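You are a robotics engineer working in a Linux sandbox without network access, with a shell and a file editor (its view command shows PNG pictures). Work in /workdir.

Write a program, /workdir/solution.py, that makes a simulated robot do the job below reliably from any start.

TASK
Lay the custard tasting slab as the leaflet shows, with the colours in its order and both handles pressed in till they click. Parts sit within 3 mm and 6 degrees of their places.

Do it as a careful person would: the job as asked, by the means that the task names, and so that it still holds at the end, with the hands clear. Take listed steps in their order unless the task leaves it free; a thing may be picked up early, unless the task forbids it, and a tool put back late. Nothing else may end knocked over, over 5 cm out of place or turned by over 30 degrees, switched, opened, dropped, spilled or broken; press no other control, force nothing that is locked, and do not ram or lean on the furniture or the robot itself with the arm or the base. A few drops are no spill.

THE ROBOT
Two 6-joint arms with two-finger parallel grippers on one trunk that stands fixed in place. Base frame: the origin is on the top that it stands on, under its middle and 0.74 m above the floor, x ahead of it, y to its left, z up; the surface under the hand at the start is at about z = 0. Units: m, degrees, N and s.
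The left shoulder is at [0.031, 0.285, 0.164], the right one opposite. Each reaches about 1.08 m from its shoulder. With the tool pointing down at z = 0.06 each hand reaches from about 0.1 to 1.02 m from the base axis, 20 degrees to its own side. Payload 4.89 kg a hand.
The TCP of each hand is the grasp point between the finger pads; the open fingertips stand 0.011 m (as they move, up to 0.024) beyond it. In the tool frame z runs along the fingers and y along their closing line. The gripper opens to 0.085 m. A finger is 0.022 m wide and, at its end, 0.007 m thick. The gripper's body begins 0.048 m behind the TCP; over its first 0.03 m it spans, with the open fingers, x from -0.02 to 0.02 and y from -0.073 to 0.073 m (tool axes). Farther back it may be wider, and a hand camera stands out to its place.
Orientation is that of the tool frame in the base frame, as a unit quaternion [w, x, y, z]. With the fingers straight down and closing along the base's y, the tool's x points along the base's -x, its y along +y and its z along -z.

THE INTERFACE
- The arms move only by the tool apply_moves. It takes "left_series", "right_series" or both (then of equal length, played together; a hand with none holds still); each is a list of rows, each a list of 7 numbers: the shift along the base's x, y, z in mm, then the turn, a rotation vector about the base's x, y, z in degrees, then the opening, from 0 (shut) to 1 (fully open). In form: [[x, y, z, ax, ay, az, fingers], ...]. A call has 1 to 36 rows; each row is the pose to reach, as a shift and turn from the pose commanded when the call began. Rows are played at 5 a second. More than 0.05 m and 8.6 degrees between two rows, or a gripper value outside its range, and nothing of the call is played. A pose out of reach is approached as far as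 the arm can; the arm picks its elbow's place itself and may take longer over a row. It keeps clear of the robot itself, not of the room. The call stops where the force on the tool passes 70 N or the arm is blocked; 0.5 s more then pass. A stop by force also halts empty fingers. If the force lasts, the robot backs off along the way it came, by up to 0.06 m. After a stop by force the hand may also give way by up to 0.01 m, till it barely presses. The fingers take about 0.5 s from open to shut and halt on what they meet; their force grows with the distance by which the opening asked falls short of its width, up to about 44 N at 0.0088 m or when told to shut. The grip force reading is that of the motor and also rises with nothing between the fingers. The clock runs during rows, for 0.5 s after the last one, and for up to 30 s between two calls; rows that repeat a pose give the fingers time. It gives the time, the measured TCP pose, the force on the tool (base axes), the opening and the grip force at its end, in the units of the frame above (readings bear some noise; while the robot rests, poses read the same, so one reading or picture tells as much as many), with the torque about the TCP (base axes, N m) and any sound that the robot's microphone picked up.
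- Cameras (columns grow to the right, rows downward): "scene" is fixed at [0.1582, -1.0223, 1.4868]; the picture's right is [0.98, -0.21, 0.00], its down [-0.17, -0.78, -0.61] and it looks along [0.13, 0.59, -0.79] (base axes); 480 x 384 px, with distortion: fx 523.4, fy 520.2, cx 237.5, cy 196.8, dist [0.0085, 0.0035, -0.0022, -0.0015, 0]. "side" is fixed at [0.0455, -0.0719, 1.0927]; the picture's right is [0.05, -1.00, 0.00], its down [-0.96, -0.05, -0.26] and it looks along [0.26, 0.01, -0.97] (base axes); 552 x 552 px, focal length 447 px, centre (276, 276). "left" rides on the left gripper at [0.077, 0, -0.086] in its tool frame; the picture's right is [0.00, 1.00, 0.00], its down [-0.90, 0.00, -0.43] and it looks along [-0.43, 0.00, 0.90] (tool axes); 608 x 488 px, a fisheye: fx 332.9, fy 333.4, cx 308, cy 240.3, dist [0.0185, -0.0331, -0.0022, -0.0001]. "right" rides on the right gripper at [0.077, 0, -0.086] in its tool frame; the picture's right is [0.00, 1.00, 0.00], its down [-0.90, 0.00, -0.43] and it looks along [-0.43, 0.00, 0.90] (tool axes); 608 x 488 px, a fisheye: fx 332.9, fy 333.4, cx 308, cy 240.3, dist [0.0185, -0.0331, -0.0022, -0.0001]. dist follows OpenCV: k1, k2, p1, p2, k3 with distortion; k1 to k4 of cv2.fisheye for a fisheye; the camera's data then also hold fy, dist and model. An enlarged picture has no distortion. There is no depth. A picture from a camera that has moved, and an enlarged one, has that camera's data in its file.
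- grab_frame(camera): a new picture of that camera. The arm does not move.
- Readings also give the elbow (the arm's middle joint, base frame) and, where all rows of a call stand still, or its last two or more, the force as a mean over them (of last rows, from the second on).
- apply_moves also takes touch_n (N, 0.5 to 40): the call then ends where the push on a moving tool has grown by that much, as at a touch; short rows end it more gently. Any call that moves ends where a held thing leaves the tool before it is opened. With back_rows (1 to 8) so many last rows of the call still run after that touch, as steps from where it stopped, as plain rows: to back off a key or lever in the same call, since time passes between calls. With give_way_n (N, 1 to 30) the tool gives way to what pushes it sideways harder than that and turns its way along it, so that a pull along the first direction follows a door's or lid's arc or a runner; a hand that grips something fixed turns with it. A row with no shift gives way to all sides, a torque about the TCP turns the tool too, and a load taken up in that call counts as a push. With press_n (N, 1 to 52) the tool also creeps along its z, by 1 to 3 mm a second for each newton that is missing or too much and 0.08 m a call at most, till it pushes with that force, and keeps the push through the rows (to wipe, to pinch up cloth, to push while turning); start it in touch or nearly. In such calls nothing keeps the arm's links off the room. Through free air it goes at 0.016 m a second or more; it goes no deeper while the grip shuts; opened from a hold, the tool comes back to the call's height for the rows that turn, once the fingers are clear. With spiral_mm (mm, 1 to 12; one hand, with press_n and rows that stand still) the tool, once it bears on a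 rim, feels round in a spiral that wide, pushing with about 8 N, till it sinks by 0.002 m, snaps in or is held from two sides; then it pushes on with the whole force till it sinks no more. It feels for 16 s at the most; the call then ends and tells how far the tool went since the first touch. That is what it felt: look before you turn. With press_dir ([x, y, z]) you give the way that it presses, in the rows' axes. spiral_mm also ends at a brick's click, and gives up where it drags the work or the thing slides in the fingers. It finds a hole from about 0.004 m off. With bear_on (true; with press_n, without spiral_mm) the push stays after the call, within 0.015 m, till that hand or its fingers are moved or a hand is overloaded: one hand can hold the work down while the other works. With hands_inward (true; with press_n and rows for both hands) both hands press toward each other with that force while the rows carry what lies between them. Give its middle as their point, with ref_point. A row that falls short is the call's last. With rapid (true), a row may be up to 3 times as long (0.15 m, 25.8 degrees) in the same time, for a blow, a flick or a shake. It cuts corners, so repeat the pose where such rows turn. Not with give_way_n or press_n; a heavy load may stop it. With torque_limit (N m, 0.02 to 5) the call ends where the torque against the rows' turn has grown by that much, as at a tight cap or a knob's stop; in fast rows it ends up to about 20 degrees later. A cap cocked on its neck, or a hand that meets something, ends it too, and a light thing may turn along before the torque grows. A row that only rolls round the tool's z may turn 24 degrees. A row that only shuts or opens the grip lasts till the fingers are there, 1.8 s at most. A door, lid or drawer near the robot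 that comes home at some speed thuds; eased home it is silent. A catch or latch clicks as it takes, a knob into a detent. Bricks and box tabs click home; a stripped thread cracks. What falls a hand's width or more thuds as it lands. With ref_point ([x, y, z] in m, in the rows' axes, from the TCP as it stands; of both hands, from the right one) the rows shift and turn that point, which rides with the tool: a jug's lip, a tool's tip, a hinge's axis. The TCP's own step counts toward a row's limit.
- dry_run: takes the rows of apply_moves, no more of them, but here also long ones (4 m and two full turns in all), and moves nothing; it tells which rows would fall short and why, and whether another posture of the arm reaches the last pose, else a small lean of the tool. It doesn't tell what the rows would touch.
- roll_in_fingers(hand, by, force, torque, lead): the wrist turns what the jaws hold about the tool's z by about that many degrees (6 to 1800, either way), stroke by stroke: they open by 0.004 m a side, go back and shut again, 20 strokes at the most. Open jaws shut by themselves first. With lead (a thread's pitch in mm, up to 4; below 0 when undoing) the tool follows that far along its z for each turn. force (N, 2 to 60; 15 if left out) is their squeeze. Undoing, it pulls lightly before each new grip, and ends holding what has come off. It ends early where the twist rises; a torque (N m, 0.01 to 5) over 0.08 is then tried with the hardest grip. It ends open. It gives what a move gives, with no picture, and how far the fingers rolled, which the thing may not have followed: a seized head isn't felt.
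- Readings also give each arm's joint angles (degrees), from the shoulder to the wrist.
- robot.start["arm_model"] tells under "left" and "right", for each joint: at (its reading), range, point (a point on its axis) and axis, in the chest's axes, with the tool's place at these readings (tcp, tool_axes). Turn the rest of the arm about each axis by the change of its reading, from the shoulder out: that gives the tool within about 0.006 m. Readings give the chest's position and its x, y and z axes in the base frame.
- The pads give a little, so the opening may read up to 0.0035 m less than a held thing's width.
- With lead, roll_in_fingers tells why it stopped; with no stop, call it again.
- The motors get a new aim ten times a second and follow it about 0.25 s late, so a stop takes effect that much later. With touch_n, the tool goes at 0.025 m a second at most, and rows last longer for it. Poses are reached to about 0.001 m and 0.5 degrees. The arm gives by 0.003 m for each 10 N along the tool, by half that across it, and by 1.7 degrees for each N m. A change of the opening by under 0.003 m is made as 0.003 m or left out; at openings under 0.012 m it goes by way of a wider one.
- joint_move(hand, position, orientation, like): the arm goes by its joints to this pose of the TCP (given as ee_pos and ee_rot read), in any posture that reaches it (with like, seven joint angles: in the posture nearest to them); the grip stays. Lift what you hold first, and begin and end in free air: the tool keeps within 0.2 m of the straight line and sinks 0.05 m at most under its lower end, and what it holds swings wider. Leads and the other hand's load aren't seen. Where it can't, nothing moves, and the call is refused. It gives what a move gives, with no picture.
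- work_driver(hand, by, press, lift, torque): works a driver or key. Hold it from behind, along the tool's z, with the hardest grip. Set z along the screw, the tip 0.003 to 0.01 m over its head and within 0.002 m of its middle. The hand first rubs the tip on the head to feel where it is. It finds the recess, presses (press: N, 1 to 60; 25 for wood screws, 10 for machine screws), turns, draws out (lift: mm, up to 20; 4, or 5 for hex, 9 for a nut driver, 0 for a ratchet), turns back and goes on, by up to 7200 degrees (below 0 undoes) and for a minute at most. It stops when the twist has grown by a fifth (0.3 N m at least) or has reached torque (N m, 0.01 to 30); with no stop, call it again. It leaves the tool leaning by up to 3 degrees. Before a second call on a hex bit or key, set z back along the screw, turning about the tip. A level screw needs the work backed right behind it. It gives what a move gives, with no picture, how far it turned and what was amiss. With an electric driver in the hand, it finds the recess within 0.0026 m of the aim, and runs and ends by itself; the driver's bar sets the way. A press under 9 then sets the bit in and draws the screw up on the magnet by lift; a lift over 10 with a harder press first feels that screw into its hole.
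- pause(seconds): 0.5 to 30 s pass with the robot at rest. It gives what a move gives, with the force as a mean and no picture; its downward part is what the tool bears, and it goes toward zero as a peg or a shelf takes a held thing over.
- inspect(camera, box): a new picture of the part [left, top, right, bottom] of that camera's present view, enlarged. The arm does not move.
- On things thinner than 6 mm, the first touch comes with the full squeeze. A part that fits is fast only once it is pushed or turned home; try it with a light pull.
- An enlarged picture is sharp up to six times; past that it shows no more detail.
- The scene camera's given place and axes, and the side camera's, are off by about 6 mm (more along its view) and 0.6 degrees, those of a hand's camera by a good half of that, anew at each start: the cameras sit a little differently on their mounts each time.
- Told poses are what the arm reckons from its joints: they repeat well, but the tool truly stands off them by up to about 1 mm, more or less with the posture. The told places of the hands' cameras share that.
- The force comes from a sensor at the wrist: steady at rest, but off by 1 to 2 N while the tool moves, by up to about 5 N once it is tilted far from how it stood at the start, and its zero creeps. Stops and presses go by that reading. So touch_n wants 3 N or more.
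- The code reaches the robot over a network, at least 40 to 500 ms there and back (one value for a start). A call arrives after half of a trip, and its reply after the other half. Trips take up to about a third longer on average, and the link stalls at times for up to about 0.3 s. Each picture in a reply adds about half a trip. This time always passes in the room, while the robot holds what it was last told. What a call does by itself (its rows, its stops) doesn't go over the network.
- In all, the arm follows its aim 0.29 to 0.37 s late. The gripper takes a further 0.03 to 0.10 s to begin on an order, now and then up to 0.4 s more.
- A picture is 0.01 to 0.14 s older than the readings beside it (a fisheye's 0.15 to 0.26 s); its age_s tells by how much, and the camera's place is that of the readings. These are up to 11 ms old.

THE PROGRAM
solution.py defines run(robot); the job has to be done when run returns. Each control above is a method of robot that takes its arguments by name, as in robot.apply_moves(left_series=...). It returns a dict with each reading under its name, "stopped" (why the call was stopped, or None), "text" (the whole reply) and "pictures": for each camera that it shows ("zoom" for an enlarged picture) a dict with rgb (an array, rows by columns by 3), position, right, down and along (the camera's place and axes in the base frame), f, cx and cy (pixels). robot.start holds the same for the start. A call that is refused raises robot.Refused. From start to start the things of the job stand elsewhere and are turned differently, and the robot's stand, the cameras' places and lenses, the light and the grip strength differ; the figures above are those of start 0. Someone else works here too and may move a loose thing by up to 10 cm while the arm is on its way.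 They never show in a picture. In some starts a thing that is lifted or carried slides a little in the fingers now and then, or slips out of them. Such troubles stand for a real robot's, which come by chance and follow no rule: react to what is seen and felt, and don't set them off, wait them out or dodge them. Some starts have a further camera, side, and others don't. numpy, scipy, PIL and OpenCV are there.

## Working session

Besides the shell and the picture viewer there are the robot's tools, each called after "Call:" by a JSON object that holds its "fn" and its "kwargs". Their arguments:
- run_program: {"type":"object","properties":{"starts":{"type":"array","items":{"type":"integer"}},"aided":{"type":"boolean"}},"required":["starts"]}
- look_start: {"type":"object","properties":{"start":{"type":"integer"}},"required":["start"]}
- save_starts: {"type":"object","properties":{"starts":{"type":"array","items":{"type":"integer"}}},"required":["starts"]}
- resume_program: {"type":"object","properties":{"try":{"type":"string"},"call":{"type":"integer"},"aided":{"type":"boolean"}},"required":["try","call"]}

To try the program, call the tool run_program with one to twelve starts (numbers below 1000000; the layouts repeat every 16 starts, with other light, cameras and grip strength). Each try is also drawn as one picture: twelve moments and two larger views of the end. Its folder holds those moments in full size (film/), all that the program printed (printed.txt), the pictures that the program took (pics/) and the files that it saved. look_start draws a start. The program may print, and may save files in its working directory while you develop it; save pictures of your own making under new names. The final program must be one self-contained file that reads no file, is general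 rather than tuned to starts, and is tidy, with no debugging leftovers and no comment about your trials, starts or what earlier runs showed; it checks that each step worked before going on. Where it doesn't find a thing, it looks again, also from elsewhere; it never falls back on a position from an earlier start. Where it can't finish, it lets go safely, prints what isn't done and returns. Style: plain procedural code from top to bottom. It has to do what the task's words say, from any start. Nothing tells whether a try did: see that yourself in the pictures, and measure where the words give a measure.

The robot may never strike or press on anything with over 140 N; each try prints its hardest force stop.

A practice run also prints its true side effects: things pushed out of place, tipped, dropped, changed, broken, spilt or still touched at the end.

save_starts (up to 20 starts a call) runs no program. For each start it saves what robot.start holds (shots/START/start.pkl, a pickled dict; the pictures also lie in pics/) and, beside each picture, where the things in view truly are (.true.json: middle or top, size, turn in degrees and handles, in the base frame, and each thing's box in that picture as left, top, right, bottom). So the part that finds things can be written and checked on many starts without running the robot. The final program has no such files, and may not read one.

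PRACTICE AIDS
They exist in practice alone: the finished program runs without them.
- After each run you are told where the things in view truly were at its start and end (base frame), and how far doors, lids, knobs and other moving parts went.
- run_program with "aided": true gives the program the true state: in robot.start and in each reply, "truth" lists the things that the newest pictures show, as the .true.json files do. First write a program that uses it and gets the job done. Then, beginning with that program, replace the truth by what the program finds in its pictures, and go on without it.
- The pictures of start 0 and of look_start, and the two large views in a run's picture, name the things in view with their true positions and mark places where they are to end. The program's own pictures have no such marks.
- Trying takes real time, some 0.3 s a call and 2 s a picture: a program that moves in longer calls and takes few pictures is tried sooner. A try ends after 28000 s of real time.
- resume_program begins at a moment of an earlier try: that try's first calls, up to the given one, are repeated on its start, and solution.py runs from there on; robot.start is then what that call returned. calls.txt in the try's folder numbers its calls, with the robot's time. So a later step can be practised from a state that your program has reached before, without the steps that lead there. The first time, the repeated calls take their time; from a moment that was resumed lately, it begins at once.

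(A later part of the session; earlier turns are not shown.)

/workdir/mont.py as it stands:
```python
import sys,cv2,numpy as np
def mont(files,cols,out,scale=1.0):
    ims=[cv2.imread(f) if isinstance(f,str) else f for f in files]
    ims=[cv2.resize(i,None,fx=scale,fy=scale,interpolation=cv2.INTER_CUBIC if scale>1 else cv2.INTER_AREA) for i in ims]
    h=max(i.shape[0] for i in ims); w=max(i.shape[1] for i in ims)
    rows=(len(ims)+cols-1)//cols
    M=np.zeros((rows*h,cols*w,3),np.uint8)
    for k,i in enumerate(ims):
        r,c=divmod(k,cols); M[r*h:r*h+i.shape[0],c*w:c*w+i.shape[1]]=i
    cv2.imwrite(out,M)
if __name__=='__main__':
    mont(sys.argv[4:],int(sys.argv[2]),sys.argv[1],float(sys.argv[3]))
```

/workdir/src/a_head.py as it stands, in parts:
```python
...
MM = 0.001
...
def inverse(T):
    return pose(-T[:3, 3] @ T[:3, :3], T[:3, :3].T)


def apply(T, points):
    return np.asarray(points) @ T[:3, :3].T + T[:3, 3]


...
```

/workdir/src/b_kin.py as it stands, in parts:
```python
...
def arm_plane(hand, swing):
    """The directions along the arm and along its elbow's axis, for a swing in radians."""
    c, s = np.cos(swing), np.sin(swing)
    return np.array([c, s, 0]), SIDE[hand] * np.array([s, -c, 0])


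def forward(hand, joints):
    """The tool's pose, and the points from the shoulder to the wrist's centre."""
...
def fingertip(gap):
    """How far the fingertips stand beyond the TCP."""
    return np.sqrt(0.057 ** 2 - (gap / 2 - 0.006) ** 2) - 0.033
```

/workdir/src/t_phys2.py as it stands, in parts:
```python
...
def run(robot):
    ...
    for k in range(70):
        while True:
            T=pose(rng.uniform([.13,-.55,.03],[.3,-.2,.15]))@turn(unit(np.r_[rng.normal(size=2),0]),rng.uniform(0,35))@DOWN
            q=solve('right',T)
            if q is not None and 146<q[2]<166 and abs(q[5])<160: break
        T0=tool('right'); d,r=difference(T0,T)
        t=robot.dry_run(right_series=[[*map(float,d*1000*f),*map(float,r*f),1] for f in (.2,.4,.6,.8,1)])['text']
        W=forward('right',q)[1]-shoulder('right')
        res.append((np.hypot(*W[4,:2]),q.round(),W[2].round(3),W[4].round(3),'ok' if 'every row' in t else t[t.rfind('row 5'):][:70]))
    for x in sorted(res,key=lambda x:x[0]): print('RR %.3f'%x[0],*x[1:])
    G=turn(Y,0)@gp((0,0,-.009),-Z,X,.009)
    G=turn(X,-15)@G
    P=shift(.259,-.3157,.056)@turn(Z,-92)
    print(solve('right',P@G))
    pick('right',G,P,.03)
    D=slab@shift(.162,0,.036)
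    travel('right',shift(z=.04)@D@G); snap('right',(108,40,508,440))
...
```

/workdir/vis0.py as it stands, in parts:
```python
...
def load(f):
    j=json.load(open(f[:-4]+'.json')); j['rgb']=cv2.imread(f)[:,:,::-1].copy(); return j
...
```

Call:
{"fn": "run_program", "kwargs": {"starts": [33,18,19,20,21,22,23,25,26,27,30,31], "aided": true}}

```text
start 33: the program ran to its end; ended at 170 s after 58 calls; force stops 0; side effects: none; picture: runs/011_start33/film.png
truly, at the start (base frame, m): marble slab middle [0.361, 0.062, 0.011], turned -89.0 degrees; yellow custard pot middle [0.253, 0.384, 0.027], turned -90.0 degrees; yellow flavour tag middle [0.293, -0.17, 0.027], turned -90.0 degrees; brown custard pot middle [0.34, 0.384, 0.027], turned -90.0 degrees; brown flavour tag middle [0.233, -0.17, 0.027], turned -90.0 degrees; pink custard pot middle [0.253, 0.472, 0.027], turned -90.0 degrees; pink flavour tag middle [0.293, -0.235, 0.027], turned -90.0 degrees; green custard pot middle [0.34, 0.472, 0.027], turned -90.0 degrees; green flavour tag middle [0.233, -0.235, 0.027], turned -90.0 degrees; glass lid middle [0.416, 0.472, 0.024], turned -90.0 degrees; glass lid middle [0.496, 0.472, 0.024], turned -90.0 degrees; glass lid middle [0.416, 0.384, 0.024], turned -90.0 degrees; glass lid middle [0.534, 0.338, 0.023], turned -101.0 degrees; tasting spoon middle [0.453, -0.18, 0.024], turned -90.0 degrees; tasting spoon middle [0.453, -0.233, 0.024], turned -90.0 degrees; tasting spoon middle [0.453, -0.286, 0.024], turned -90.0 degrees
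truly, at the end (base frame, m): marble slab middle [0.361, 0.062, 0.011], turned -89.0 degrees; yellow custard pot middle [0.253, 0.384, 0.027], turned -90.0 degrees; yellow flavour tag middle [0.293, -0.17, 0.027], turned -90.0 degrees; brown custard pot middle [0.34, 0.384, 0.027], turned -90.0 degrees; brown flavour tag middle [0.233, -0.17, 0.027], turned -90.0 degrees; pink custard pot middle [0.253, 0.472, 0.027], turned -90.0 degrees; pink flavour tag middle [0.293, -0.235, 0.027], turned -90.0 degrees; green custard pot middle [0.34, 0.472, 0.027], turned -90.0 degrees; green flavour tag middle [0.233, -0.235, 0.027], turned -90.0 degrees; glass lid middle [0.416, 0.472, 0.024], turned -90.0 degrees; glass lid middle [0.496, 0.472, 0.024], turned -90.0 degrees; glass lid middle [0.416, 0.384, 0.024], turned -90.0 degrees; glass lid middle [0.534, 0.338, 0.023], turned -101.0 degrees; tasting spoon middle [0.453, -0.18, 0.024], turned -90.0 degrees; tasting spoon middle [0.453, -0.233, 0.024], turned -90.0 degrees; tasting spoon middle [0.453, -0.286, 0.024], turned -90.0 degrees

start 18: the program ran to its end; ended at 164 s after 58 calls; force stops 0; side effects: none; picture: runs/011_start18/film.png
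truly, at the start (base frame, m): marble slab middle [0.37, 0.055, 0.011], turned -90.0 degrees; yellow custard pot middle [0.253, 0.384, 0.027], turned -90.0 degrees; yellow flavour tag middle [0.293, -0.17, 0.027], turned -90.0 degrees; brown custard pot middle [0.362, 0.375, 0.027], turned -40.0 degrees; brown flavour tag middle [0.233, -0.17, 0.027], turned -90.0 degrees; pink custard pot middle [0.253, 0.472, 0.027], turned -90.0 degrees; pink flavour tag middle [0.293, -0.235, 0.027], turned -90.0 degrees; green custard pot middle [0.34, 0.472, 0.027], turned -90.0 degrees; green flavour tag middle [0.233, -0.235, 0.027], turned -90.0 degrees; glass lid middle [0.416, 0.472, 0.024], turned -90.0 degrees; glass lid middle [0.518, 0.5, 0.024], turned -22.0 degrees; glass lid middle [0.451, 0.303, 0.024], turned 16.0 degrees; glass lid middle [0.496, 0.384, 0.024], turned -90.0 degrees; tasting spoon middle [0.452, -0.18, 0.024], turned -90.0 degrees; tasting spoon middle [0.452, -0.233, 0.024], turned -90.0 degrees; tasting spoon middle [0.452, -0.286, 0.024], turned -90.0 degrees
truly, at the end (base frame, m): marble slab middle [0.37, 0.055, 0.011], turned -90.0 degrees; yellow custard pot middle [0.253, 0.384, 0.027], turned -90.0 degrees; yellow flavour tag middle [0.293, -0.17, 0.027], turned -90.0 degrees; brown custard pot middle [0.362, 0.375, 0.027], turned -40.0 degrees; brown flavour tag middle [0.233, -0.17, 0.027], turned -90.0 degrees; pink custard pot middle [0.253, 0.472, 0.027], turned -90.0 degrees; pink flavour tag middle [0.293, -0.235, 0.027], turned -90.0 degrees; green custard pot middle [0.34, 0.472, 0.027], turned -90.0 degrees; green flavour tag middle [0.233, -0.235, 0.027], turned -90.0 degrees; glass lid middle [0.416, 0.472, 0.024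], turned -90.0 degrees; glass lid middle [0.518, 0.5, 0.024], turned -22.0 degrees; glass lid middle [0.451, 0.303, 0.024], turned 16.0 degrees; glass lid middle [0.496, 0.384, 0.024], turned -90.0 degrees; tasting spoon middle [0.452, -0.18, 0.024], turned -90.0 degrees; tasting spoon middle [0.452, -0.233, 0.024], turned -90.0 degrees; tasting spoon middle [0.452, -0.286, 0.024], turned -90.0 degrees

start 19: the program ran to its end; ended at 150 s after 58 calls; force stops 0; side effects: none; picture: runs/011_start19/film.png
truly, at the start (base frame, m): marble slab middle [0.403, 0.058, 0.011], turned -90.0 degrees; yellow custard pot middle [0.253, 0.384, 0.027], turned -90.0 degrees; yellow flavour tag middle [0.293, -0.17, 0.027], turned -90.0 degrees; brown custard pot middle [0.392, 0.384, 0.027], turned 33.0 degrees; brown flavour tag middle [0.233, -0.17, 0.027], turned -90.0 degrees; pink custard pot middle [0.253, 0.472, 0.027], turned -90.0 degrees; pink flavour tag middle [0.293, -0.235, 0.027], turned -90.0 degrees; green custard pot middle [0.34, 0.472, 0.027], turned -90.0 degrees; green flavour tag middle [0.233, -0.235, 0.027], turned -90.0 degrees; glass lid middle [0.416, 0.472, 0.024], turned -90.0 degrees; glass lid middle [0.507, 0.505, 0.024], turned 162.0 degrees; glass lid middle [0.382, 0.298, 0.024], turned 1.0 degrees; glass lid middle [0.496, 0.384, 0.024], turned -90.0 degrees; tasting spoon middle [0.452, -0.18, 0.024], turned -90.0 degrees; tasting spoon middle [0.452, -0.233, 0.024], turned -90.0 degrees; tasting spoon middle [0.452, -0.286, 0.024], turned -90.0 degrees
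truly, at the end (base frame, m): marble slab middle [0.403, 0.058, 0.011], turned -90.0 degrees; yellow custard pot middle [0.253, 0.384, 0.027], turned -90.0 degrees; yellow flavour tag middle [0.293, -0.17, 0.027], turned -90.0 degrees; brown custard pot middle [0.392, 0.384, 0.027], turned 33.0 degrees; brown flavour tag middle [0.233, -0.17, 0.027], turned -90.0 degrees; pink custard pot middle [0.253, 0.472, 0.027], turned -90.0 degrees; pink flavour tag middle [0.293, -0.235, 0.027], turned -90.0 degrees; green custard pot middle [0.34, 0.472, 0.027], turned -90.0 degrees; green flavour tag middle [0.233, -0.235, 0.027], turned -90.0 degrees; glass lid middle [0.416, 0.472, 0.024], turned -90.0 degrees; glass lid middle [0.507, 0.505, 0.024], turned 162.0 degrees; glass lid middle [0.382, 0.298, 0.024], turned 1.0 degrees; glass lid middle [0.496, 0.384, 0.024], turned -90.0 degrees; tasting spoon middle [0.452, -0.18, 0.024], turned -90.0 degrees; tasting spoon middle [0.452, -0.233, 0.024], turned -90.0 degrees; tasting spoon middle [0.452, -0.286, 0.024], turned -90.0 degrees

start 20: the program ran to its end; ended at 162 s after 58 calls; force stops 0; side effects: none; picture: runs/011_start20/film.png
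truly, at the start (base frame, m): marble slab middle [0.325, 0.076, 0.011], turned -95.0 degrees; yellow custard pot middle [0.22, 0.369, 0.027], turned 2.0 degrees; yellow flavour tag middle [0.239, -0.199, 0.027], turned -88.0 degrees; brown custard pot middle [0.29, 0.384, 0.027], turned -90.0 degrees; brown flavour tag middle [0.179, -0.201, 0.027], turned -88.0 degrees; pink custard pot middle [0.203, 0.472, 0.027], turned -90.0 degrees; pink flavour tag middle [0.241, -0.264, 0.027], turned -89.0 degrees; green custard pot middle [0.29, 0.472, 0.027], turned -90.0 degrees; green flavour tag middle [0.182, -0.266, 0.027], turned -88.0 degrees; glass lid middle [0.366, 0.472, 0.024], turned -90.0 degrees; glass lid middle [0.465, 0.482, 0.024], turned 75.0 degrees; glass lid middle [0.366, 0.384, 0.024], turned -90.0 degrees; glass lid middle [0.488, 0.391, 0.022], turned -44.0 degrees; tasting spoon middle [0.399, -0.203, 0.024], turned -88.0 degrees; tasting spoon middle [0.401, -0.256, 0.024], turned -88.0 degrees; tasting spoon middle [0.403, -0.309, 0.024], turned -88.0 degrees
truly, at the end (base frame, m): marble slab middle [0.325, 0.076, 0.011], turned -95.0 degrees; yellow custard pot middle [0.22, 0.369, 0.027], turned 2.0 degrees; yellow flavour tag middle [0.239, -0.199, 0.027], turned -88.0 degrees; brown custard pot middle [0.29, 0.384, 0.027], turned -90.0 degrees; brown flavour tag middle [0.179, -0.201, 0.027], turned -88.0 degrees; pink custard pot middle [0.203, 0.472, 0.027], turned -90.0 degrees; pink flavour tag middle [0.241, -0.264, 0.027], turned -89.0 degrees; green custard pot middle [0.29, 0.472, 0.027], turned -90.0 degrees; green flavour tag middle [0.182, -0.266, 0.027], turned -88.0 degrees; glass lid middle [0.366, 0.472, 0.024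], turned -90.0 degrees; glass lid middle [0.465, 0.482, 0.024], turned 75.0 degrees; glass lid middle [0.366, 0.384, 0.024], turned -90.0 degrees; glass lid middle [0.488, 0.391, 0.022], turned -44.0 degrees; tasting spoon middle [0.399, -0.203, 0.024], turned -88.0 degrees; tasting spoon middle [0.401, -0.256, 0.024], turned -88.0 degrees; tasting spoon middle [0.403, -0.309, 0.024], turned -88.0 degrees

start 21: the program ran to its end; ended at 159 s after 58 calls; force stops 0; side effects: none; picture: runs/011_start21/film.png
truly, at the start (base frame, m): marble slab middle [0.387, 0.058, 0.011], turned -89.0 degrees; yellow custard pot middle [0.253, 0.384, 0.027], turned -90.0 degrees; yellow flavour tag middle [0.279, -0.174, 0.027], turned -91.0 degrees; brown custard pot middle [0.34, 0.384, 0.027], turned -90.0 degrees; brown flavour tag middle [0.219, -0.173, 0.027], turned -91.0 degrees; pink custard pot middle [0.253, 0.472, 0.027], turned -90.0 degrees; pink flavour tag middle [0.277, -0.239, 0.027], turned -91.0 degrees; green custard pot middle [0.34, 0.472, 0.027], turned -90.0 degrees; green flavour tag middle [0.217, -0.238, 0.027], turned -91.0 degrees; glass lid middle [0.416, 0.472, 0.024], turned -90.0 degrees; glass lid middle [0.496, 0.472, 0.024], turned -90.0 degrees; glass lid middle [0.452, 0.293, 0.024], turned -172.0 degrees; glass lid middle [0.496, 0.384, 0.024], turned -90.0 degrees; tasting spoon middle [0.438, -0.188, 0.024], turned -91.0 degrees; tasting spoon middle [0.437, -0.241, 0.024], turned -91.0 degrees; tasting spoon middle [0.436, -0.294, 0.024], turned -91.0 degrees
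truly, at the end (base frame, m): marble slab middle [0.387, 0.058, 0.011], turned -89.0 degrees; yellow custard pot middle [0.253, 0.384, 0.027], turned -90.0 degrees; yellow flavour tag middle [0.279, -0.174, 0.027], turned -91.0 degrees; brown custard pot middle [0.34, 0.384, 0.027], turned -90.0 degrees; brown flavour tag middle [0.219, -0.173, 0.027], turned -91.0 degrees; pink custard pot middle [0.253, 0.472, 0.027], turned -90.0 degrees; pink flavour tag middle [0.277, -0.239, 0.027], turned -91.0 degrees; green custard pot middle [0.34, 0.472, 0.027], turned -90.0 degrees; green flavour tag middle [0.217, -0.238, 0.027], turned -91.0 degrees; glass lid middle [0.416, 0.472, 0.024], turned -90.0 degrees; glass lid middle [0.496, 0.472, 0.024], turned -90.0 degrees; glass lid middle [0.452, 0.293, 0.024], turned -172.0 degrees; glass lid middle [0.496, 0.384, 0.024], turned -90.0 degrees; tasting spoon middle [0.438, -0.188, 0.024], turned -91.0 degrees; tasting spoon middle [0.437, -0.241, 0.024], turned -91.0 degrees; tasting spoon middle [0.436, -0.294, 0.024], turned -91.0 degrees

start 22: the program ran to its end; ended at 168 s after 59 calls; force stops 0; side effects: none; picture: runs/011_start22/film.png
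truly, at the start (base frame, m): marble slab middle [0.403, 0.012, 0.011], turned -86.0 degrees; yellow custard pot middle [0.253, 0.334, 0.027], turned -90.0 degrees; yellow flavour tag middle [0.26, -0.283, 0.027], turned -77.0 degrees; brown custard pot middle [0.34, 0.334, 0.027], turned -90.0 degrees; brown flavour tag middle [0.202, -0.297, 0.027], turned -77.0 degrees; pink custard pot middle [0.253, 0.422, 0.027], turned -90.0 degrees; pink flavour tag middle [0.275, -0.347, 0.027], turned -77.0 degrees; green custard pot middle [0.34, 0.422, 0.027], turned -90.0 degrees; green flavour tag middle [0.216, -0.36, 0.027], turned -77.0 degrees; glass lid middle [0.416, 0.422, 0.024], turned -90.0 degrees; glass lid middle [0.541, 0.449, 0.021], turned -131.0 degrees; glass lid middle [0.416, 0.334, 0.024], turned -90.0 degrees; glass lid middle [0.519, 0.316, 0.024], turned -9.0 degrees; tasting spoon middle [0.418, -0.257, 0.024], turned -77.0 degrees; tasting spoon middle [0.43, -0.308, 0.024], turned -77.0 degrees; tasting spoon middle [0.442, -0.36, 0.024], turned -77.0 degrees
truly, at the end (base frame, m): marble slab middle [0.403, 0.012, 0.011], turned -86.0 degrees; yellow custard pot middle [0.253, 0.334, 0.027], turned -90.0 degrees; yellow flavour tag middle [0.26, -0.283, 0.027], turned -77.0 degrees; brown custard pot middle [0.34, 0.334, 0.027], turned -90.0 degrees; brown flavour tag middle [0.202, -0.297, 0.027], turned -77.0 degrees; pink custard pot middle [0.253, 0.422, 0.027], turned -90.0 degrees; pink flavour tag middle [0.275, -0.347, 0.027], turned -77.0 degrees; green custard pot middle [0.34, 0.422, 0.027], turned -90.0 degrees; green flavour tag middle [0.216, -0.36, 0.027], turned -77.0 degrees; glass lid middle [0.416, 0.422, 0.024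], turned -90.0 degrees; glass lid middle [0.541, 0.449, 0.021], turned -131.0 degrees; glass lid middle [0.416, 0.334, 0.024], turned -90.0 degrees; glass lid middle [0.519, 0.316, 0.024], turned -9.0 degrees; tasting spoon middle [0.418, -0.257, 0.024], turned -77.0 degrees; tasting spoon middle [0.43, -0.308, 0.024], turned -77.0 degrees; tasting spoon middle [0.442, -0.36, 0.024], turned -77.0 degrees
   | the left forearm leant on something, up to 69 N
   | hardest press of base, trunk or arm so far: 68 N
   | stops so far: 1
stopped stopped in row 31 (left hand): the arm was blocked (forearm on something outside); the commanded pose is now the measured one
   | hardest press of base, trunk or arm so far: 68 N
   | stops so far: 1

start 23: the program ran to its end; ended at 163 s after 58 calls; force stops 0; side effects: none; picture: runs/011_start23/film.png
truly, at the start (base frame, m): marble slab middle [0.391, 0.068, 0.011], turned -93.0 degrees; yellow custard pot middle [0.253, 0.384, 0.027], turned -90.0 degrees; yellow flavour tag middle [0.293, -0.17, 0.027], turned -90.0 degrees; brown custard pot middle [0.34, 0.384, 0.027], turned -90.0 degrees; brown flavour tag middle [0.233, -0.17, 0.027], turned -90.0 degrees; pink custard pot middle [0.253, 0.472, 0.027], turned -90.0 degrees; pink flavour tag middle [0.293, -0.235, 0.027], turned -90.0 degrees; green custard pot middle [0.34, 0.472, 0.027], turned -90.0 degrees; green flavour tag middle [0.233, -0.235, 0.027], turned -90.0 degrees; glass lid middle [0.399, 0.303, 0.024], turned -69.0 degrees; glass lid middle [0.527, 0.525, 0.022], turned -141.0 degrees; glass lid middle [0.416, 0.384, 0.024], turned -90.0 degrees; glass lid middle [0.495, 0.307, 0.024], turned -91.0 degrees; tasting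 spoon middle [0.452, -0.18, 0.024], turned -90.0 degrees; tasting spoon middle [0.452, -0.233, 0.024], turned -90.0 degrees; tasting spoon middle [0.452, -0.286, 0.024], turned -90.0 degrees
truly, at the end (base frame, m): marble slab middle [0.391, 0.068, 0.011], turned -93.0 degrees; yellow custard pot middle [0.253, 0.384, 0.027], turned -90.0 degrees; yellow flavour tag middle [0.293, -0.17, 0.027], turned -90.0 degrees; brown custard pot middle [0.34, 0.384, 0.027], turned -90.0 degrees; brown flavour tag middle [0.233, -0.17, 0.027], turned -90.0 degrees; pink custard pot middle [0.253, 0.472, 0.027], turned -90.0 degrees; pink flavour tag middle [0.293, -0.235, 0.027], turned -90.0 degrees; green custard pot middle [0.34, 0.472, 0.027], turned -90.0 degrees; green flavour tag middle [0.233, -0.235, 0.027], turned -90.0 degrees; glass lid middle [0.399, 0.303, 0.024], turned -69.0 degrees; glass lid middle [0.527, 0.525, 0.022], turned -141.0 degrees; glass lid middle [0.416, 0.384, 0.024], turned -90.0 degrees; glass lid middle [0.495, 0.307, 0.024], turned -91.0 degrees; tasting spoon middle [0.452, -0.18, 0.024], turned -90.0 degrees; tasting spoon middle [0.452, -0.233, 0.024], turned -90.0 degrees; tasting spoon middle [0.452, -0.286, 0.024], turned -90.0 degrees

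start 25: the program ran to its end; ended at 160 s after 59 calls; force stops 0; side effects: none; picture: runs/011_start25/film.png
truly, at the start (base frame, m): marble slab middle [0.388, 0.062, 0.011], turned -96.0 degrees; yellow custard pot middle [0.272, 0.401, 0.027], turned -90.0 degrees; yellow flavour tag middle [0.279, -0.218, 0.027], turned -83.0 degrees; brown custard pot middle [0.366, 0.311, 0.027], turned 2.0 degrees; brown flavour tag middle [0.219, -0.226, 0.027], turned -83.0 degrees; pink custard pot middle [0.272, 0.489, 0.027], turned -90.0 degrees; pink flavour tag middle [0.287, -0.283, 0.027], turned -83.0 degrees; green custard pot middle [0.34, 0.451, 0.027], turned -2.0 degrees; green flavour tag middle [0.228, -0.291, 0.027], turned -83.0 degrees; glass lid middle [0.435, 0.488, 0.024], turned -90.0 degrees; glass lid middle [0.537, 0.503, 0.024], turned -104.0 degrees; glass lid middle [0.435, 0.4, 0.024], turned -90.0 degrees; glass lid middle [0.515, 0.399, 0.024], turned -90.0 degrees; tasting spoon middle [0.438, -0.208, 0.024], turned -83.0 degrees; tasting spoon middle [0.445, -0.26, 0.024], turned -83.0 degrees; tasting spoon middle [0.452, -0.313, 0.024], turned -83.0 degrees
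truly, at the end (base frame, m): marble slab middle [0.388, 0.062, 0.011], turned -96.0 degrees; yellow custard pot middle [0.272, 0.401, 0.027], turned -90.0 degrees; yellow flavour tag middle [0.279, -0.218, 0.027], turned -83.0 degrees; brown custard pot middle [0.366, 0.311, 0.027], turned 2.0 degrees; brown flavour tag middle [0.219, -0.226, 0.027], turned -83.0 degrees; pink custard pot middle [0.272, 0.489, 0.027], turned -90.0 degrees; pink flavour tag middle [0.287, -0.283, 0.027], turned -83.0 degrees; green custard pot middle [0.34, 0.451, 0.027], turned -2.0 degrees; green flavour tag middle [0.228, -0.291, 0.027], turned -83.0 degrees; glass lid middle [0.435, 0.488, 0.024], turned -90.0 degrees; glass lid middle [0.537, 0.503, 0.024], turned -104.0 degrees; glass lid middle [0.435, 0.4, 0.024], turned -90.0 degrees; glass lid middle [0.515, 0.399, 0.024], turned -90.0 degrees; tasting spoon middle [0.438, -0.208, 0.024], turned -83.0 degrees; tasting spoon middle [0.445, -0.26, 0.024], turned -83.0 degrees; tasting spoon middle [0.452, -0.313, 0.024], turned -83.0 degrees

start 26: the program ran to its end; ended at 166 s after 60 calls; force stops 0; side effects: none; picture: runs/011_start26/film.png
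truly, at the start (base frame, m): marble slab middle [0.363, -0.027, 0.011], turned -94.0 degrees; yellow custard pot middle [0.253, 0.284, 0.027], turned -90.0 degrees; yellow flavour tag middle [0.287, -0.286, 0.027], turned -91.0 degrees; brown custard pot middle [0.34, 0.284, 0.027], turned -90.0 degrees; brown flavour tag middle [0.227, -0.285, 0.027], turned -91.0 degrees; pink custard pot middle [0.253, 0.372, 0.027], turned -90.0 degrees; pink flavour tag middle [0.286, -0.351, 0.027], turned -91.0 degrees; green custard pot middle [0.34, 0.372, 0.027], turned -90.0 degrees; green flavour tag middle [0.226, -0.35, 0.027], turned -91.0 degrees; glass lid middle [0.476, 0.205, 0.024], turned -166.0 degrees; glass lid middle [0.522, 0.387, 0.024], turned 56.0 degrees; glass lid middle [0.454, 0.298, 0.024], turned 23.0 degrees; glass lid middle [0.432, 0.428, 0.021], turned -175.0 degrees; tasting spoon middle [0.446, -0.297, 0.024], turned -91.0 degrees; tasting spoon middle [0.446, -0.35, 0.024], turned -91.0 degrees; tasting spoon middle [0.445, -0.403, 0.024], turned -91.0 degrees
truly, at the end (base frame, m): marble slab middle [0.363, -0.027, 0.011], turned -94.0 degrees; yellow custard pot middle [0.253, 0.284, 0.027], turned -90.0 degrees; yellow flavour tag middle [0.287, -0.286, 0.027], turned -91.0 degrees; brown custard pot middle [0.34, 0.284, 0.027], turned -90.0 degrees; brown flavour tag middle [0.227, -0.285, 0.027], turned -91.0 degrees; pink custard pot middle [0.253, 0.372, 0.027], turned -90.0 degrees; pink flavour tag middle [0.286, -0.351, 0.027], turned -91.0 degrees; green custard pot middle [0.34, 0.372, 0.027], turned -90.0 degrees; green flavour tag middle [0.226, -0.35, 0.027], turned -91.0 degrees; glass lid middle [0.476, 0.205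, 0.024], turned -166.0 degrees; glass lid middle [0.522, 0.387, 0.024], turned 56.0 degrees; glass lid middle [0.454, 0.298, 0.024], turned 23.0 degrees; glass lid middle [0.432, 0.428, 0.021], turned -175.0 degrees; tasting spoon middle [0.446, -0.297, 0.024], turned -91.0 degrees; tasting spoon middle [0.446, -0.35, 0.024], turned -91.0 degrees; tasting spoon middle [0.445, -0.403, 0.024], turned -91.0 degrees
   | the left forearm leant on something, up to 27 N
   | stops so far: 1
stopped stopped in row 25 (left hand): the arm was blocked (forearm on something outside); the commanded pose is now the measured one
   | stops so far: 1

start 27: the program ran to its end; ended at 166 s after 60 calls; force stops 0; side effects: none; picture: runs/011_start27/film.png
truly, at the start (base frame, m): marble slab middle [0.42, 0.013, 0.011], turned -90.0 degrees; yellow custard pot middle [0.253, 0.334, 0.027], turned -90.0 degrees; yellow flavour tag middle [0.283, -0.229, 0.027], turned -88.0 degrees; brown custard pot middle [0.44, 0.322, 0.027], turned -2.0 degrees; brown flavour tag middle [0.223, -0.231, 0.027], turned -88.0 degrees; pink custard pot middle [0.253, 0.422, 0.027], turned -90.0 degrees; pink flavour tag middle [0.285, -0.294, 0.027], turned -88.0 degrees; green custard pot middle [0.325, 0.331, 0.027], turned -173.0 degrees; green flavour tag middle [0.225, -0.296, 0.027], turned -88.0 degrees; glass lid middle [0.416, 0.422, 0.024], turned -90.0 degrees; glass lid middle [0.527, 0.363, 0.024], turned 104.0 degrees; glass lid middle [0.394, 0.244, 0.024], turned 166.0 degrees; glass lid middle [0.537, 0.273, 0.022], turned -86.0 degrees; tasting spoon middle [0.442, -0.233, 0.024], turned -88.0 degrees; tasting spoon middle [0.444, -0.286,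 0.024], turned -88.0 degrees; tasting spoon middle [0.446, -0.339, 0.024], turned -88.0 degrees
truly, at the end (base frame, m): marble slab middle [0.42, 0.013, 0.011], turned -90.0 degrees; yellow custard pot middle [0.253, 0.334, 0.027], turned -90.0 degrees; yellow flavour tag middle [0.283, -0.229, 0.027], turned -88.0 degrees; brown custard pot middle [0.44, 0.322, 0.027], turned -2.0 degrees; brown flavour tag middle [0.223, -0.231, 0.027], turned -88.0 degrees; pink custard pot middle [0.253, 0.422, 0.027], turned -90.0 degrees; pink flavour tag middle [0.285, -0.294, 0.027], turned -88.0 degrees; green custard pot middle [0.325, 0.331, 0.027], turned -173.0 degrees; green flavour tag middle [0.225, -0.296, 0.027], turned -88.0 degrees; glass lid middle [0.416, 0.422, 0.024], turned -90.0 degrees; glass lid middle [0.527, 0.363, 0.024], turned 104.0 degrees; glass lid middle [0.394, 0.244, 0.024], turned 166.0 degrees; glass lid middle [0.537, 0.273, 0.022], turned -86.0 degrees; tasting spoon middle [0.442, -0.233, 0.024], turned -88.0 degrees; tasting spoon middle [0.444, -0.286, 0.024], turned -88.0 degrees; tasting spoon middle [0.446, -0.339, 0.024], turned -88.0 degrees
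   | the left forearm leant on something, up to 68 N
   | hardest press of base, trunk or arm so far: 68 N
   | stops so far: 1
stopped stopped in row 31 (left hand): the arm was blocked (forearm on something outside); the commanded pose is now the measured one
   | hardest press of base, trunk or arm so far: 68 N
   | stops so far: 1

start 30: the program ran to its end; ended at 158 s after 58 calls; force stops 0; side effects: none; picture: runs/011_start30/film.png
truly, at the start (base frame, m): marble slab middle [0.392, 0.06, 0.011], turned 96.0 degrees; yellow custard pot middle [0.253, 0.384, 0.027], turned -90.0 degrees; yellow flavour tag middle [0.275, -0.217, 0.027], turned -84.0 degrees; brown custard pot middle [0.376, 0.32, 0.027], turned 74.0 degrees; brown flavour tag middle [0.215, -0.223, 0.027], turned -84.0 degrees; pink custard pot middle [0.253, 0.472, 0.027], turned -90.0 degrees; pink flavour tag middle [0.281, -0.282, 0.027], turned -84.0 degrees; green custard pot middle [0.34, 0.472, 0.027], turned -90.0 degrees; green flavour tag middle [0.221, -0.288, 0.027], turned -84.0 degrees; glass lid middle [0.416, 0.472, 0.024], turned -90.0 degrees; glass lid middle [0.496, 0.472, 0.024], turned -90.0 degrees; glass lid middle [0.463, 0.301, 0.024], turned -60.0 degrees; glass lid middle [0.496, 0.384, 0.024], turned -90.0 degrees; tasting spoon middle [0.435, -0.212, 0.024], turned -84.0 degrees; tasting spoon middle [0.44, -0.265, 0.024], turned -84.0 degrees; tasting spoon middle [0.445, -0.317, 0.024], turned -84.0 degrees
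truly, at the end (base frame, m): marble slab middle [0.392, 0.06, 0.011], turned 96.0 degrees; yellow custard pot middle [0.253, 0.384, 0.027], turned -90.0 degrees; yellow flavour tag middle [0.275, -0.217, 0.027], turned -84.0 degrees; brown custard pot middle [0.376, 0.32, 0.027], turned 74.0 degrees; brown flavour tag middle [0.215, -0.223, 0.027], turned -84.0 degrees; pink custard pot middle [0.253, 0.472, 0.027], turned -90.0 degrees; pink flavour tag middle [0.281, -0.282, 0.027], turned -84.0 degrees; green custard pot middle [0.34, 0.472, 0.027], turned -90.0 degrees; green flavour tag middle [0.221, -0.288, 0.027], turned -84.0 degrees; glass lid middle [0.416, 0.472, 0.024], turned -90.0 degrees; glass lid middle [0.496, 0.472, 0.024], turned -90.0 degrees; glass lid middle [0.463, 0.301, 0.024], turned -60.0 degrees; glass lid middle [0.496, 0.384, 0.024], turned -90.0 degrees; tasting spoon middle [0.435, -0.212, 0.024], turned -84.0 degrees; tasting spoon middle [0.44, -0.265, 0.024], turned -84.0 degrees; tasting spoon middle [0.445, -0.317, 0.024], turned -84.0 degrees

start 31: the program ran to its end; ended at 172 s after 58 calls; force stops 0; side effects: none; picture: runs/011_start31/film.png
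truly, at the start (base frame, m): marble slab middle [0.334, 0.074, 0.011], turned -92.0 degrees; yellow custard pot middle [0.253, 0.384, 0.027], turned -90.0 degrees; yellow flavour tag middle [0.293, -0.17, 0.027], turned -90.0 degrees; brown custard pot middle [0.34, 0.384, 0.027], turned -90.0 degrees; brown flavour tag middle [0.233, -0.17, 0.027], turned -90.0 degrees; pink custard pot middle [0.253, 0.472, 0.027], turned -90.0 degrees; pink flavour tag middle [0.293, -0.235, 0.027], turned -90.0 degrees; green custard pot middle [0.325, 0.476, 0.027], turned 171.0 degrees; green flavour tag middle [0.233, -0.235, 0.027], turned -90.0 degrees; glass lid middle [0.416, 0.472, 0.024], turned -90.0 degrees; glass lid middle [0.523, 0.482, 0.024], turned -152.0 degrees; glass lid middle [0.416, 0.384, 0.024], turned -90.0 degrees; glass lid middle [0.49, 0.309, 0.024], turned -4.0 degrees; tasting spoon middle [0.453, -0.18, 0.024], turned -90.0 degrees; tasting spoon middle [0.453, -0.233, 0.024], turned -90.0 degrees; tasting spoon middle [0.453, -0.286, 0.024], turned -90.0 degrees
truly, at the end (base frame, m): marble slab middle [0.334, 0.074, 0.011], turned -92.0 degrees; yellow custard pot middle [0.253, 0.384, 0.027], turned -90.0 degrees; yellow flavour tag middle [0.293, -0.17, 0.027], turned -90.0 degrees; brown custard pot middle [0.34, 0.384, 0.027], turned -90.0 degrees; brown flavour tag middle [0.233, -0.17, 0.027], turned -90.0 degrees; pink custard pot middle [0.253, 0.472, 0.027], turned -90.0 degrees; pink flavour tag middle [0.293, -0.235, 0.027], turned -90.0 degrees; green custard pot middle [0.325, 0.476, 0.027], turned 171.0 degrees; green flavour tag middle [0.233, -0.235, 0.027], turned -90.0 degrees; glass lid middle [0.416, 0.472, 0.024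], turned -90.0 degrees; glass lid middle [0.523, 0.482, 0.024], turned -152.0 degrees; glass lid middle [0.416, 0.384, 0.024], turned -90.0 degrees; glass lid middle [0.49, 0.309, 0.024], turned -4.0 degrees; tasting spoon middle [0.453, -0.18, 0.024], turned -90.0 degrees; tasting spoon middle [0.453, -0.233, 0.024], turned -90.0 degrees; tasting spoon middle [0.453, -0.286, 0.024], turned -90.0 degrees
```

```bash
cd /workdir; ls runs | tail -13; cat runs/011*/printed.txt | head
```

```text
010_start17
011_start18
011_start19
011_start20
011_start21
011_start22
011_start23
011_start25
011_start26
011_start27
011_start30
011_start31
011_start33
   | the left forearm leant on something, up to 69 N
   | hardest press of base, trunk or arm so far: 68 N
   | stops so far: 1
stopped stopped in row 31 (left hand): the arm was blocked (forearm on something outside); the commanded pose is now the measured one
   | hardest press of base, trunk or arm so far: 68 N
   | stops so far: 1
   | the left forearm leant on something, up to 27 N
   | stops so far: 1
stopped stopped in row 25 (left hand): the arm was blocked (forearm on something outside); the commanded pose is now the measured one
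   | stops so far: 1
```

```bash
cd /workdir && python - <<'EOF'
exec(open('src/a_head.py').read()); exec(open('src/b_kin.py').read())
import pickle
from mont import mont
ims=[]
for s in (22,26,27,25):
    d=pickle.load(open(f'runs/011_start{s}/data.pkl','rb'))
    for k,v in enumerate(d['views']):
        if v['hand']=='left' and k>=12:
            T,c=forward('left',v['joints']['left']); print(s,k,v['tag'],v['joints']['left'].round(),'elbow',c[1].round(3),'W2',c[2].round(3),T[:3,3].round(3))
    ims.append(cv2.imread(f'runs/011_start{s}/pics/000_scene.png'))
    ims.append(cv2.imdecode(d['views'][13]['rgb'],1)[:,:,::-1])
mont(ims,4,'v/a.png',.62)
EOF
```

```text
22 12 leaflet [ 40.  -4. 103. 123. 108.  36.] elbow [0.039 0.437 0.588] W2 [0.337 0.191 0.522] [0.441 0.03  0.351]
22 13 wide [-15. -10.  98.  73.  94. -15.] elbow [-0.011  0.4    0.583] W2 [0.367 0.504 0.596] [0.431 0.4   0.337]
22 14 board [ -5.  19.  83.  65. 101. -33.] elbow [0.196 0.432 0.566] W2 [0.579 0.467 0.488] [0.525 0.374 0.237]
22 15 board [ 10. -16. 116.  92. 109.  14.] elbow [-0.058  0.441  0.572] W2 [0.322 0.373 0.505] [0.377 0.308 0.265]
22 16 board [-41.  -8. 109.  75.  80. -37.] elbow [0.014 0.38  0.585] W2 [0.306 0.632 0.513] [0.412 0.49  0.254]
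26 12 leaflet [ 40.  -4. 103. 123. 108.  36.] elbow [0.038 0.438 0.588] W2 [0.336 0.192 0.523] [0.44  0.03  0.353]
26 13 wide [-15. -10.  98.  74.  94. -15.] elbow [-0.012  0.4    0.582] W2 [0.366 0.504 0.595] [0.432 0.401 0.336]
26 14 board [ -5.  19.  83.  65. 101. -33.] elbow [0.198 0.432 0.566] W2 [0.58  0.466 0.487] [0.525 0.374 0.237]
26 15 board [ 10. -17. 116.  92. 109.  14.] elbow [-0.059  0.442  0.571] W2 [0.321 0.373 0.505] [0.378 0.308 0.265]
26 16 board [-32. -10. 110.  77.  86. -28.] elbow [-0.005  0.38   0.582] W2 [0.324 0.584 0.518] [0.404 0.456 0.257]
27 12 leaflet [ 40.  -4. 103. 123. 108.  36.] elbow [0.039 0.437 0.588] W2 [0.337 0.191 0.523] [0.441 0.03  0.352]
27 13 wide [-15. -10.  98.  73.  94. -15.] elbow [-0.011  0.401  0.583] W2 [0.367 0.503 0.596] [0.431 0.4   0.337]
27 14 board [ -5.  19.  83.  65. 101. -33.] elbow [0.198 0.433 0.566] W2 [0.58  0.468 0.485] [0.525 0.375 0.235]
27 15 board [ 10. -17. 116.  92. 109.  14.] elbow [-0.061  0.442  0.571] W2 [0.319 0.373 0.505] [0.379 0.308 0.266]
27 16 board [-40.  -8. 108.  75.  80. -37.] elbow [0.015 0.382 0.585] W2 [0.308 0.632 0.513] [0.411 0.49  0.255]
25 12 leaflet [ 40.  -4. 103. 123. 109.  36.] elbow [0.039 0.438 0.588] W2 [0.336 0.19  0.522] [0.44  0.03  0.352]
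25 13 wide [-15. -10.  98.  73.  94. -15.] elbow [-0.011  0.401  0.583] W2 [0.367 0.504 0.596] [0.431 0.4   0.337]
25 14 board [ -5.  19.  83.  65. 101. -33.] elbow [0.197 0.433 0.566] W2 [0.579 0.468 0.486] [0.525 0.375 0.236]
25 15 board [ 10. -16. 116.  92. 109.  14.] elbow [-0.059  0.441  0.571] W2 [0.321 0.373 0.505] [0.379 0.307 0.265]
25 16 board [-44.  -7. 108.  74.  80. -39.] elbow [0.024 0.385 0.586] W2 [0.302 0.651 0.513] [0.413 0.512 0.255]
```

View /workdir/v/a.png

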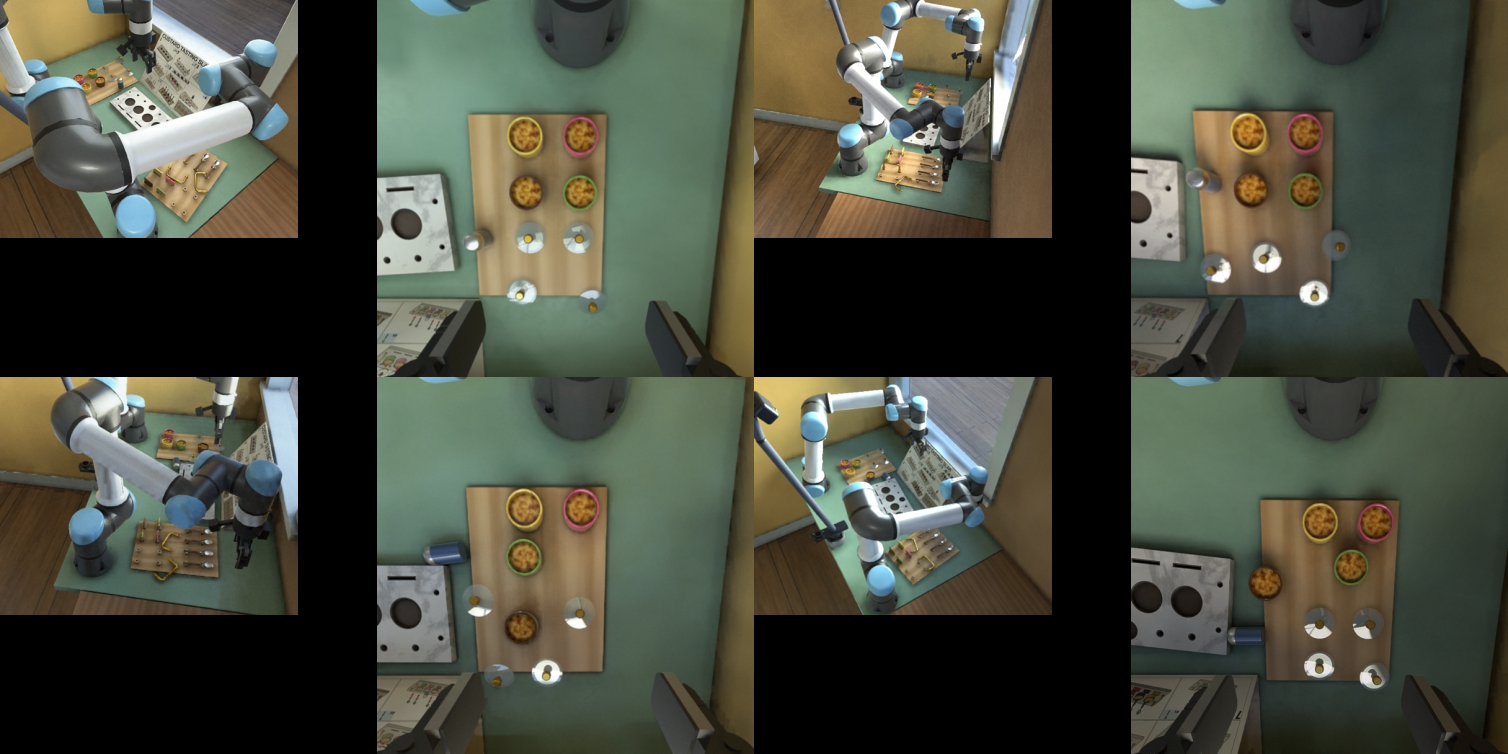

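```bash
cd /workdir
cat >> src/b_kin.py <<'EOF'

def gripper(gap):
    """The hand as rounded boxes in the tool frame: lower corners, upper corners and radii."""
    tip, g = fingertip(gap) / MM, gap / 2 / MM
    finger = [(-11, g, tip - 38, 11, g + 7, tip, 0), (-11, g, tip - 38, 11, g + 15, tip - 6, 0),
              (-14, g, tip - 55, 14, g + 32, tip - 38, 0), (-20, g, -70, 20, min(77, g + 50), tip - 55, 0)]
    mirrored = [(x0, -y1, z0, x1, -y0, z1, r) for x0, y0, z0, x1, y1, z1, r in finger]
    body = [(-20, -70, -90, 20, 70, -48, 0), (-55, -28, -125, 99, 28, -78, 0), (0, 0, -242, 0, 0, -120, 45),
            (0, 0, -242, 0, 0, -242, 68)]
    boxes = np.array(finger + mirrored + body) * MM
    return boxes[:, :3], boxes[:, 3:6], boxes[:, 6]


def distance_to_hand(points, T, gap):
    low, high, radii = gripper(gap)
    local = apply(inverse(T), points)[:, None]
    outside = np.maximum(low - local, local - high)
    return (np.linalg.norm(np.maximum(outside, 0), axis=2) + np.minimum(outside.max(2), 0) - radii).min(1)

EOF
python - <<'EOF'
exec(open('src/a_head.py').read()); exec(open('src/b_kin.py').read())
import pickle,glob
rows=[]
for f in glob.glob('runs/01[01]_*/data.pkl'):
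    for q,t in pickle.load(open(f,'rb'))['probes']:
        T,c=forward('right',q); ahead,across=arm_plane('right',np.radians(q[0]))
        base=np.linspace(c[0]*[1,1,0],c[0],8); sh=np.linspace(c[0],c[0]+.15*across,8); up=np.linspace(c[0],c[1],20)+.138*across
        d=[distance_to_hand(p,T,.0255).min() for p in (base,sh,up)]
        ok='every row' in t
        rows.append((ok,*np.round(np.array(d)*1000),*q.round(),t[t.find('(')+1:][:50] if not ok else ''))
print(len(rows),sum(r[0] for r in rows))
rows.sort(key=lambda r:min(r[1:4]))
for i,r in enumerate(rows):
    if (not r[0] and min(r[1:4])>50) or (r[0] and min(r[1:4])<70): print(*[int(x) for x in r[:-1]],r[-1])
EOF
```

```text
217 120
0 112 53 58 -78 -26 155 101 79 -46 row 4: the arm would meet the robot's body; short 
0 82 53 57 -29 -62 157 95 100 -139 row 4: the arm would meet the robot's body; short 
0 135 53 54 -66 -45 150 90 83 2 row 4: the arm would meet the robot's body; short 
0 107 54 64 0 -38 158 96 74 -67 row 4: the arm would meet the robot's body; short 
0 92 55 61 -8 -41 161 104 93 -117 row 4: the arm would meet the robot's body; short 
0 103 55 56 -42 -35 156 94 95 158 row 3: the arm would meet the robot's body; short 
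0 83 55 62 -70 -35 158 98 95 -133 row 3: the arm would meet the robot's body; short 
0 90 56 58 -3 -47 159 101 100 -94 row 4: the arm would meet the robot's body; short 
0 112 57 65 1 -54 152 89 87 -144 row 3: the arm would meet the robot's body; short 
0 106 57 57 25 -29 153 101 99 31 row 4: the arm would meet the robot's body; short 
0 106 57 63 -18 -47 151 91 80 -70 row 4: the arm would meet the robot's body; short 
0 72 58 87 -13 -56 157 100 122 118 row 4: the arm would meet the robot's body; short 
0 89 58 58 -69 -46 157 101 90 -76 row 4: the arm would meet the robot's body; short 
0 87 59 58 10 -41 149 85 102 -31 row 4: the arm would meet the robot's body; short 
0 95 59 67 -3 -29 158 100 89 -130 row 4: the arm would meet the robot's body; short 
0 150 60 66 -41 -27 153 93 78 109 row 4: the arm would meet the robot's body; short 
0 143 60 60 14 -48 154 105 88 20 row 4: the arm would meet the robot's body; short 
0 109 60 71 -8 -61 159 102 92 -130 row 4: the arm would meet the robot's body; short 
0 67 61 90 45 -52 158 108 112 -44 row 4: the arm would meet the robot's body; short 
0 97 62 64 -74 -47 160 106 98 -99 row 4: the arm would meet the robot's body; short 
0 70 63 78 23 -51 160 108 119 71 row 4: the arm would meet the robot's body; short 
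0 100 63 73 -33 -51 151 93 98 70 row 4: the arm would meet the robot's body; short 
0 122 64 69 -38 -39 152 94 75 -81 row 4: the arm would meet the robot's body; short 
0 69 64 76 -11 -45 150 84 107 -155 row 4: the arm would meet the robot's body; short 
0 114 64 70 -16 -32 149 90 79 -72 row 4: the arm would meet the robot's body; short 
0 114 64 64 23 -47 155 96 99 137 row 4: the arm would meet the robot's body; short 
0 149 64 65 -65 -50 156 111 87 21 row 4: the arm would meet the robot's body; short 
0 98 67 78 18 -51 152 96 102 76 row 4: the arm would meet the robot's body; short 
0 126 67 67 -77 -47 156 102 90 81 row 4: the arm would meet the robot's body; short 
0 81 67 79 -19 -36 160 108 104 71 row 4: the arm would meet the robot's body; short 
0 158 68 74 -38 -39 160 106 71 106 row 4: the arm would meet the robot's body; short 
0 87 69 79 24 -51 152 96 107 -57 row 4: the arm would meet the robot's body; short 
0 152 69 73 -35 -32 153 97 74 -109 row 4: the arm would meet the robot's body; short 
0 123 70 74 -70 -41 149 92 89 54 row 4: the arm would meet the robot's body; short 
0 133 71 73 -2 -51 157 103 91 125 row 4: the arm would meet the robot's body; short 
0 113 71 71 -74 -57 153 94 89 -154 row 4: the arm would meet the robot's body; short 
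0 122 71 75 12 -49 160 110 97 98 row 4: the arm would meet the robot's body; short 
0 120 73 73 -54 -46 159 105 87 -148 row 4: the arm would meet the robot's body; short 
0 148 74 77 -45 -55 163 112 76 -150 row 4: the arm would meet the robot's body; short 
0 86 75 76 40 -22 158 113 115 47 row 4: the arm would meet the robot's body; short 
0 79 75 99 39 -40 161 113 115 -116 row 4: the arm would meet the robot's body; short 
0 108 77 77 7 -43 147 90 94 -46 row 4: the arm would meet the robot's body; short 
0 99 79 109 -7 -54 160 120 100 -45 row 4: the arm would meet the robot's body; short 
0 154 81 83 -57 -48 153 102 85 110 row 4: the arm would meet the robot's body; short 
0 146 82 83 -16 -41 155 106 85 -100 row 4: the arm would meet the robot's body; short 
0 101 83 84 -47 -16 155 105 98 89 row 4: the arm would meet the robot's body; short 
0 137 86 86 -27 -34 152 101 85 -89 row 4: the arm would meet the robot's body; short 
0 141 87 88 -9 -44 161 116 91 126 row 4: the arm would meet the robot's body; short 
0 156 89 93 -69 -48 160 113 83 126 row 4: the arm would meet the robot's body; short 
0 90 102 126 30 -19 163 131 120 -74 row 4: the arm would meet the robot's body; short 
0 168 91 92 -49 -41 148 85 72 160 row 4: the arm would meet the robot's body; short 
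0 117 93 98 26 -45 162 122 104 90 row 4: the arm would meet the robot's body; short 
0 158 97 98 -62 -52 162 124 82 -109 row 4: the arm would meet the robot's body; short 
0 154 101 101 14 -38 161 123 84 -111 row 4: the arm would meet the robot's body; short 
0 181 111 115 -14 -54 161 122 70 -150 row 4: the arm would meet the robot's body; short 
0 151 114 115 25 -44 162 131 99 114 row 4: the arm would meet the robot's body; short 
0 172 115 115 17 -25 161 145 102 31 row 4: the arm would meet the robot's body; short 
0 117 129 148 15 -13 161 140 121 72 row 4: the arm would meet the robot's body; short 
0 156 123 124 -43 -18 160 143 116 38 row 4: the arm would meet the robot's body; short 
0 142 125 132 11 -27 162 136 102 69 row 4: the arm would meet the robot's body; short 
0 181 133 136 -3 -25 163 141 74 107 row 4: the arm would meet the robot's body; short 
0 163 139 148 -15 -34 162 143 108 107 row 4: the arm would meet the robot's body; short 
0 165 145 144 -59 -25 154 121 103 139 row 4: joint 6 at its end (1 is at the shoulder); 
0 164 149 151 -25 -20 161 142 107 124 row 4: the arm would meet the robot's body; short 
0 190 150 151 -59 -22 146 108 95 139 row 4: joint 6 at its end (1 is at the shoulder); 
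```

```bash
cd /workdir && python - <<'EOF'
exec(open('src/a_head.py').read()); exec(open('src/b_kin.py').read())
import pickle,glob
rows=[]
for f in glob.glob('runs/01[01]_*/data.pkl'):
    for q,t in pickle.load(open(f,'rb'))['probes']:
        if 'joint 6' in t: continue
        T,c=forward('right',q); ahead,across=arm_plane('right',np.radians(q[0]))
        base=np.linspace(c[0]*[1,1,0],c[0],8); sh=np.linspace(c[0],c[0]+.15*across,8); up=np.linspace(c[0],c[1],20)+.138*across
        d=min(distance_to_hand(p,T,.0255).min() for p in (base,sh,up))
        rows.append(('every row' in t,d*1000,q[2],q[1],q[3]))
R=np.array(rows,float)
for lo,hi in ((140,148),(148,152),(152,155),(155,157),(157,159),(159,161),(161,164)):
    m=(R[:,2]>=lo)&(R[:,2]<hi); print(lo,hi,'ok',np.sort(R[m&(R[:,0]==1),1]).round().astype(int)[:8],'fail',np.sort(R[m&(R[:,0]==0),1]).round().astype(int)[-8:])
EOF
```

```text
140 148 ok [ 76  89  95 102 108 110 114 119] fail [77 91]
148 152 ok [73 75 86 91 91 92 93 94] fail [58 63 64 64 67 69 70 86]
152 155 ok [ 78  90  91  92 103 107 109 115] fail [57 60 60 64 64 69 71 81]
155 157 ok [ 78  83  95  99 104 110 125 129] fail [53 55 58 64 67 71 82 83]
157 159 ok [134 139 149 172 173 174] fail [49 54 55 56 58 59 61 75]
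159 161 ok [118 159] fail [ 79  87  89 101 111 115 123 149]
161 164 ok [] fail [ 90  93  97 114 117 125 133 139]
```

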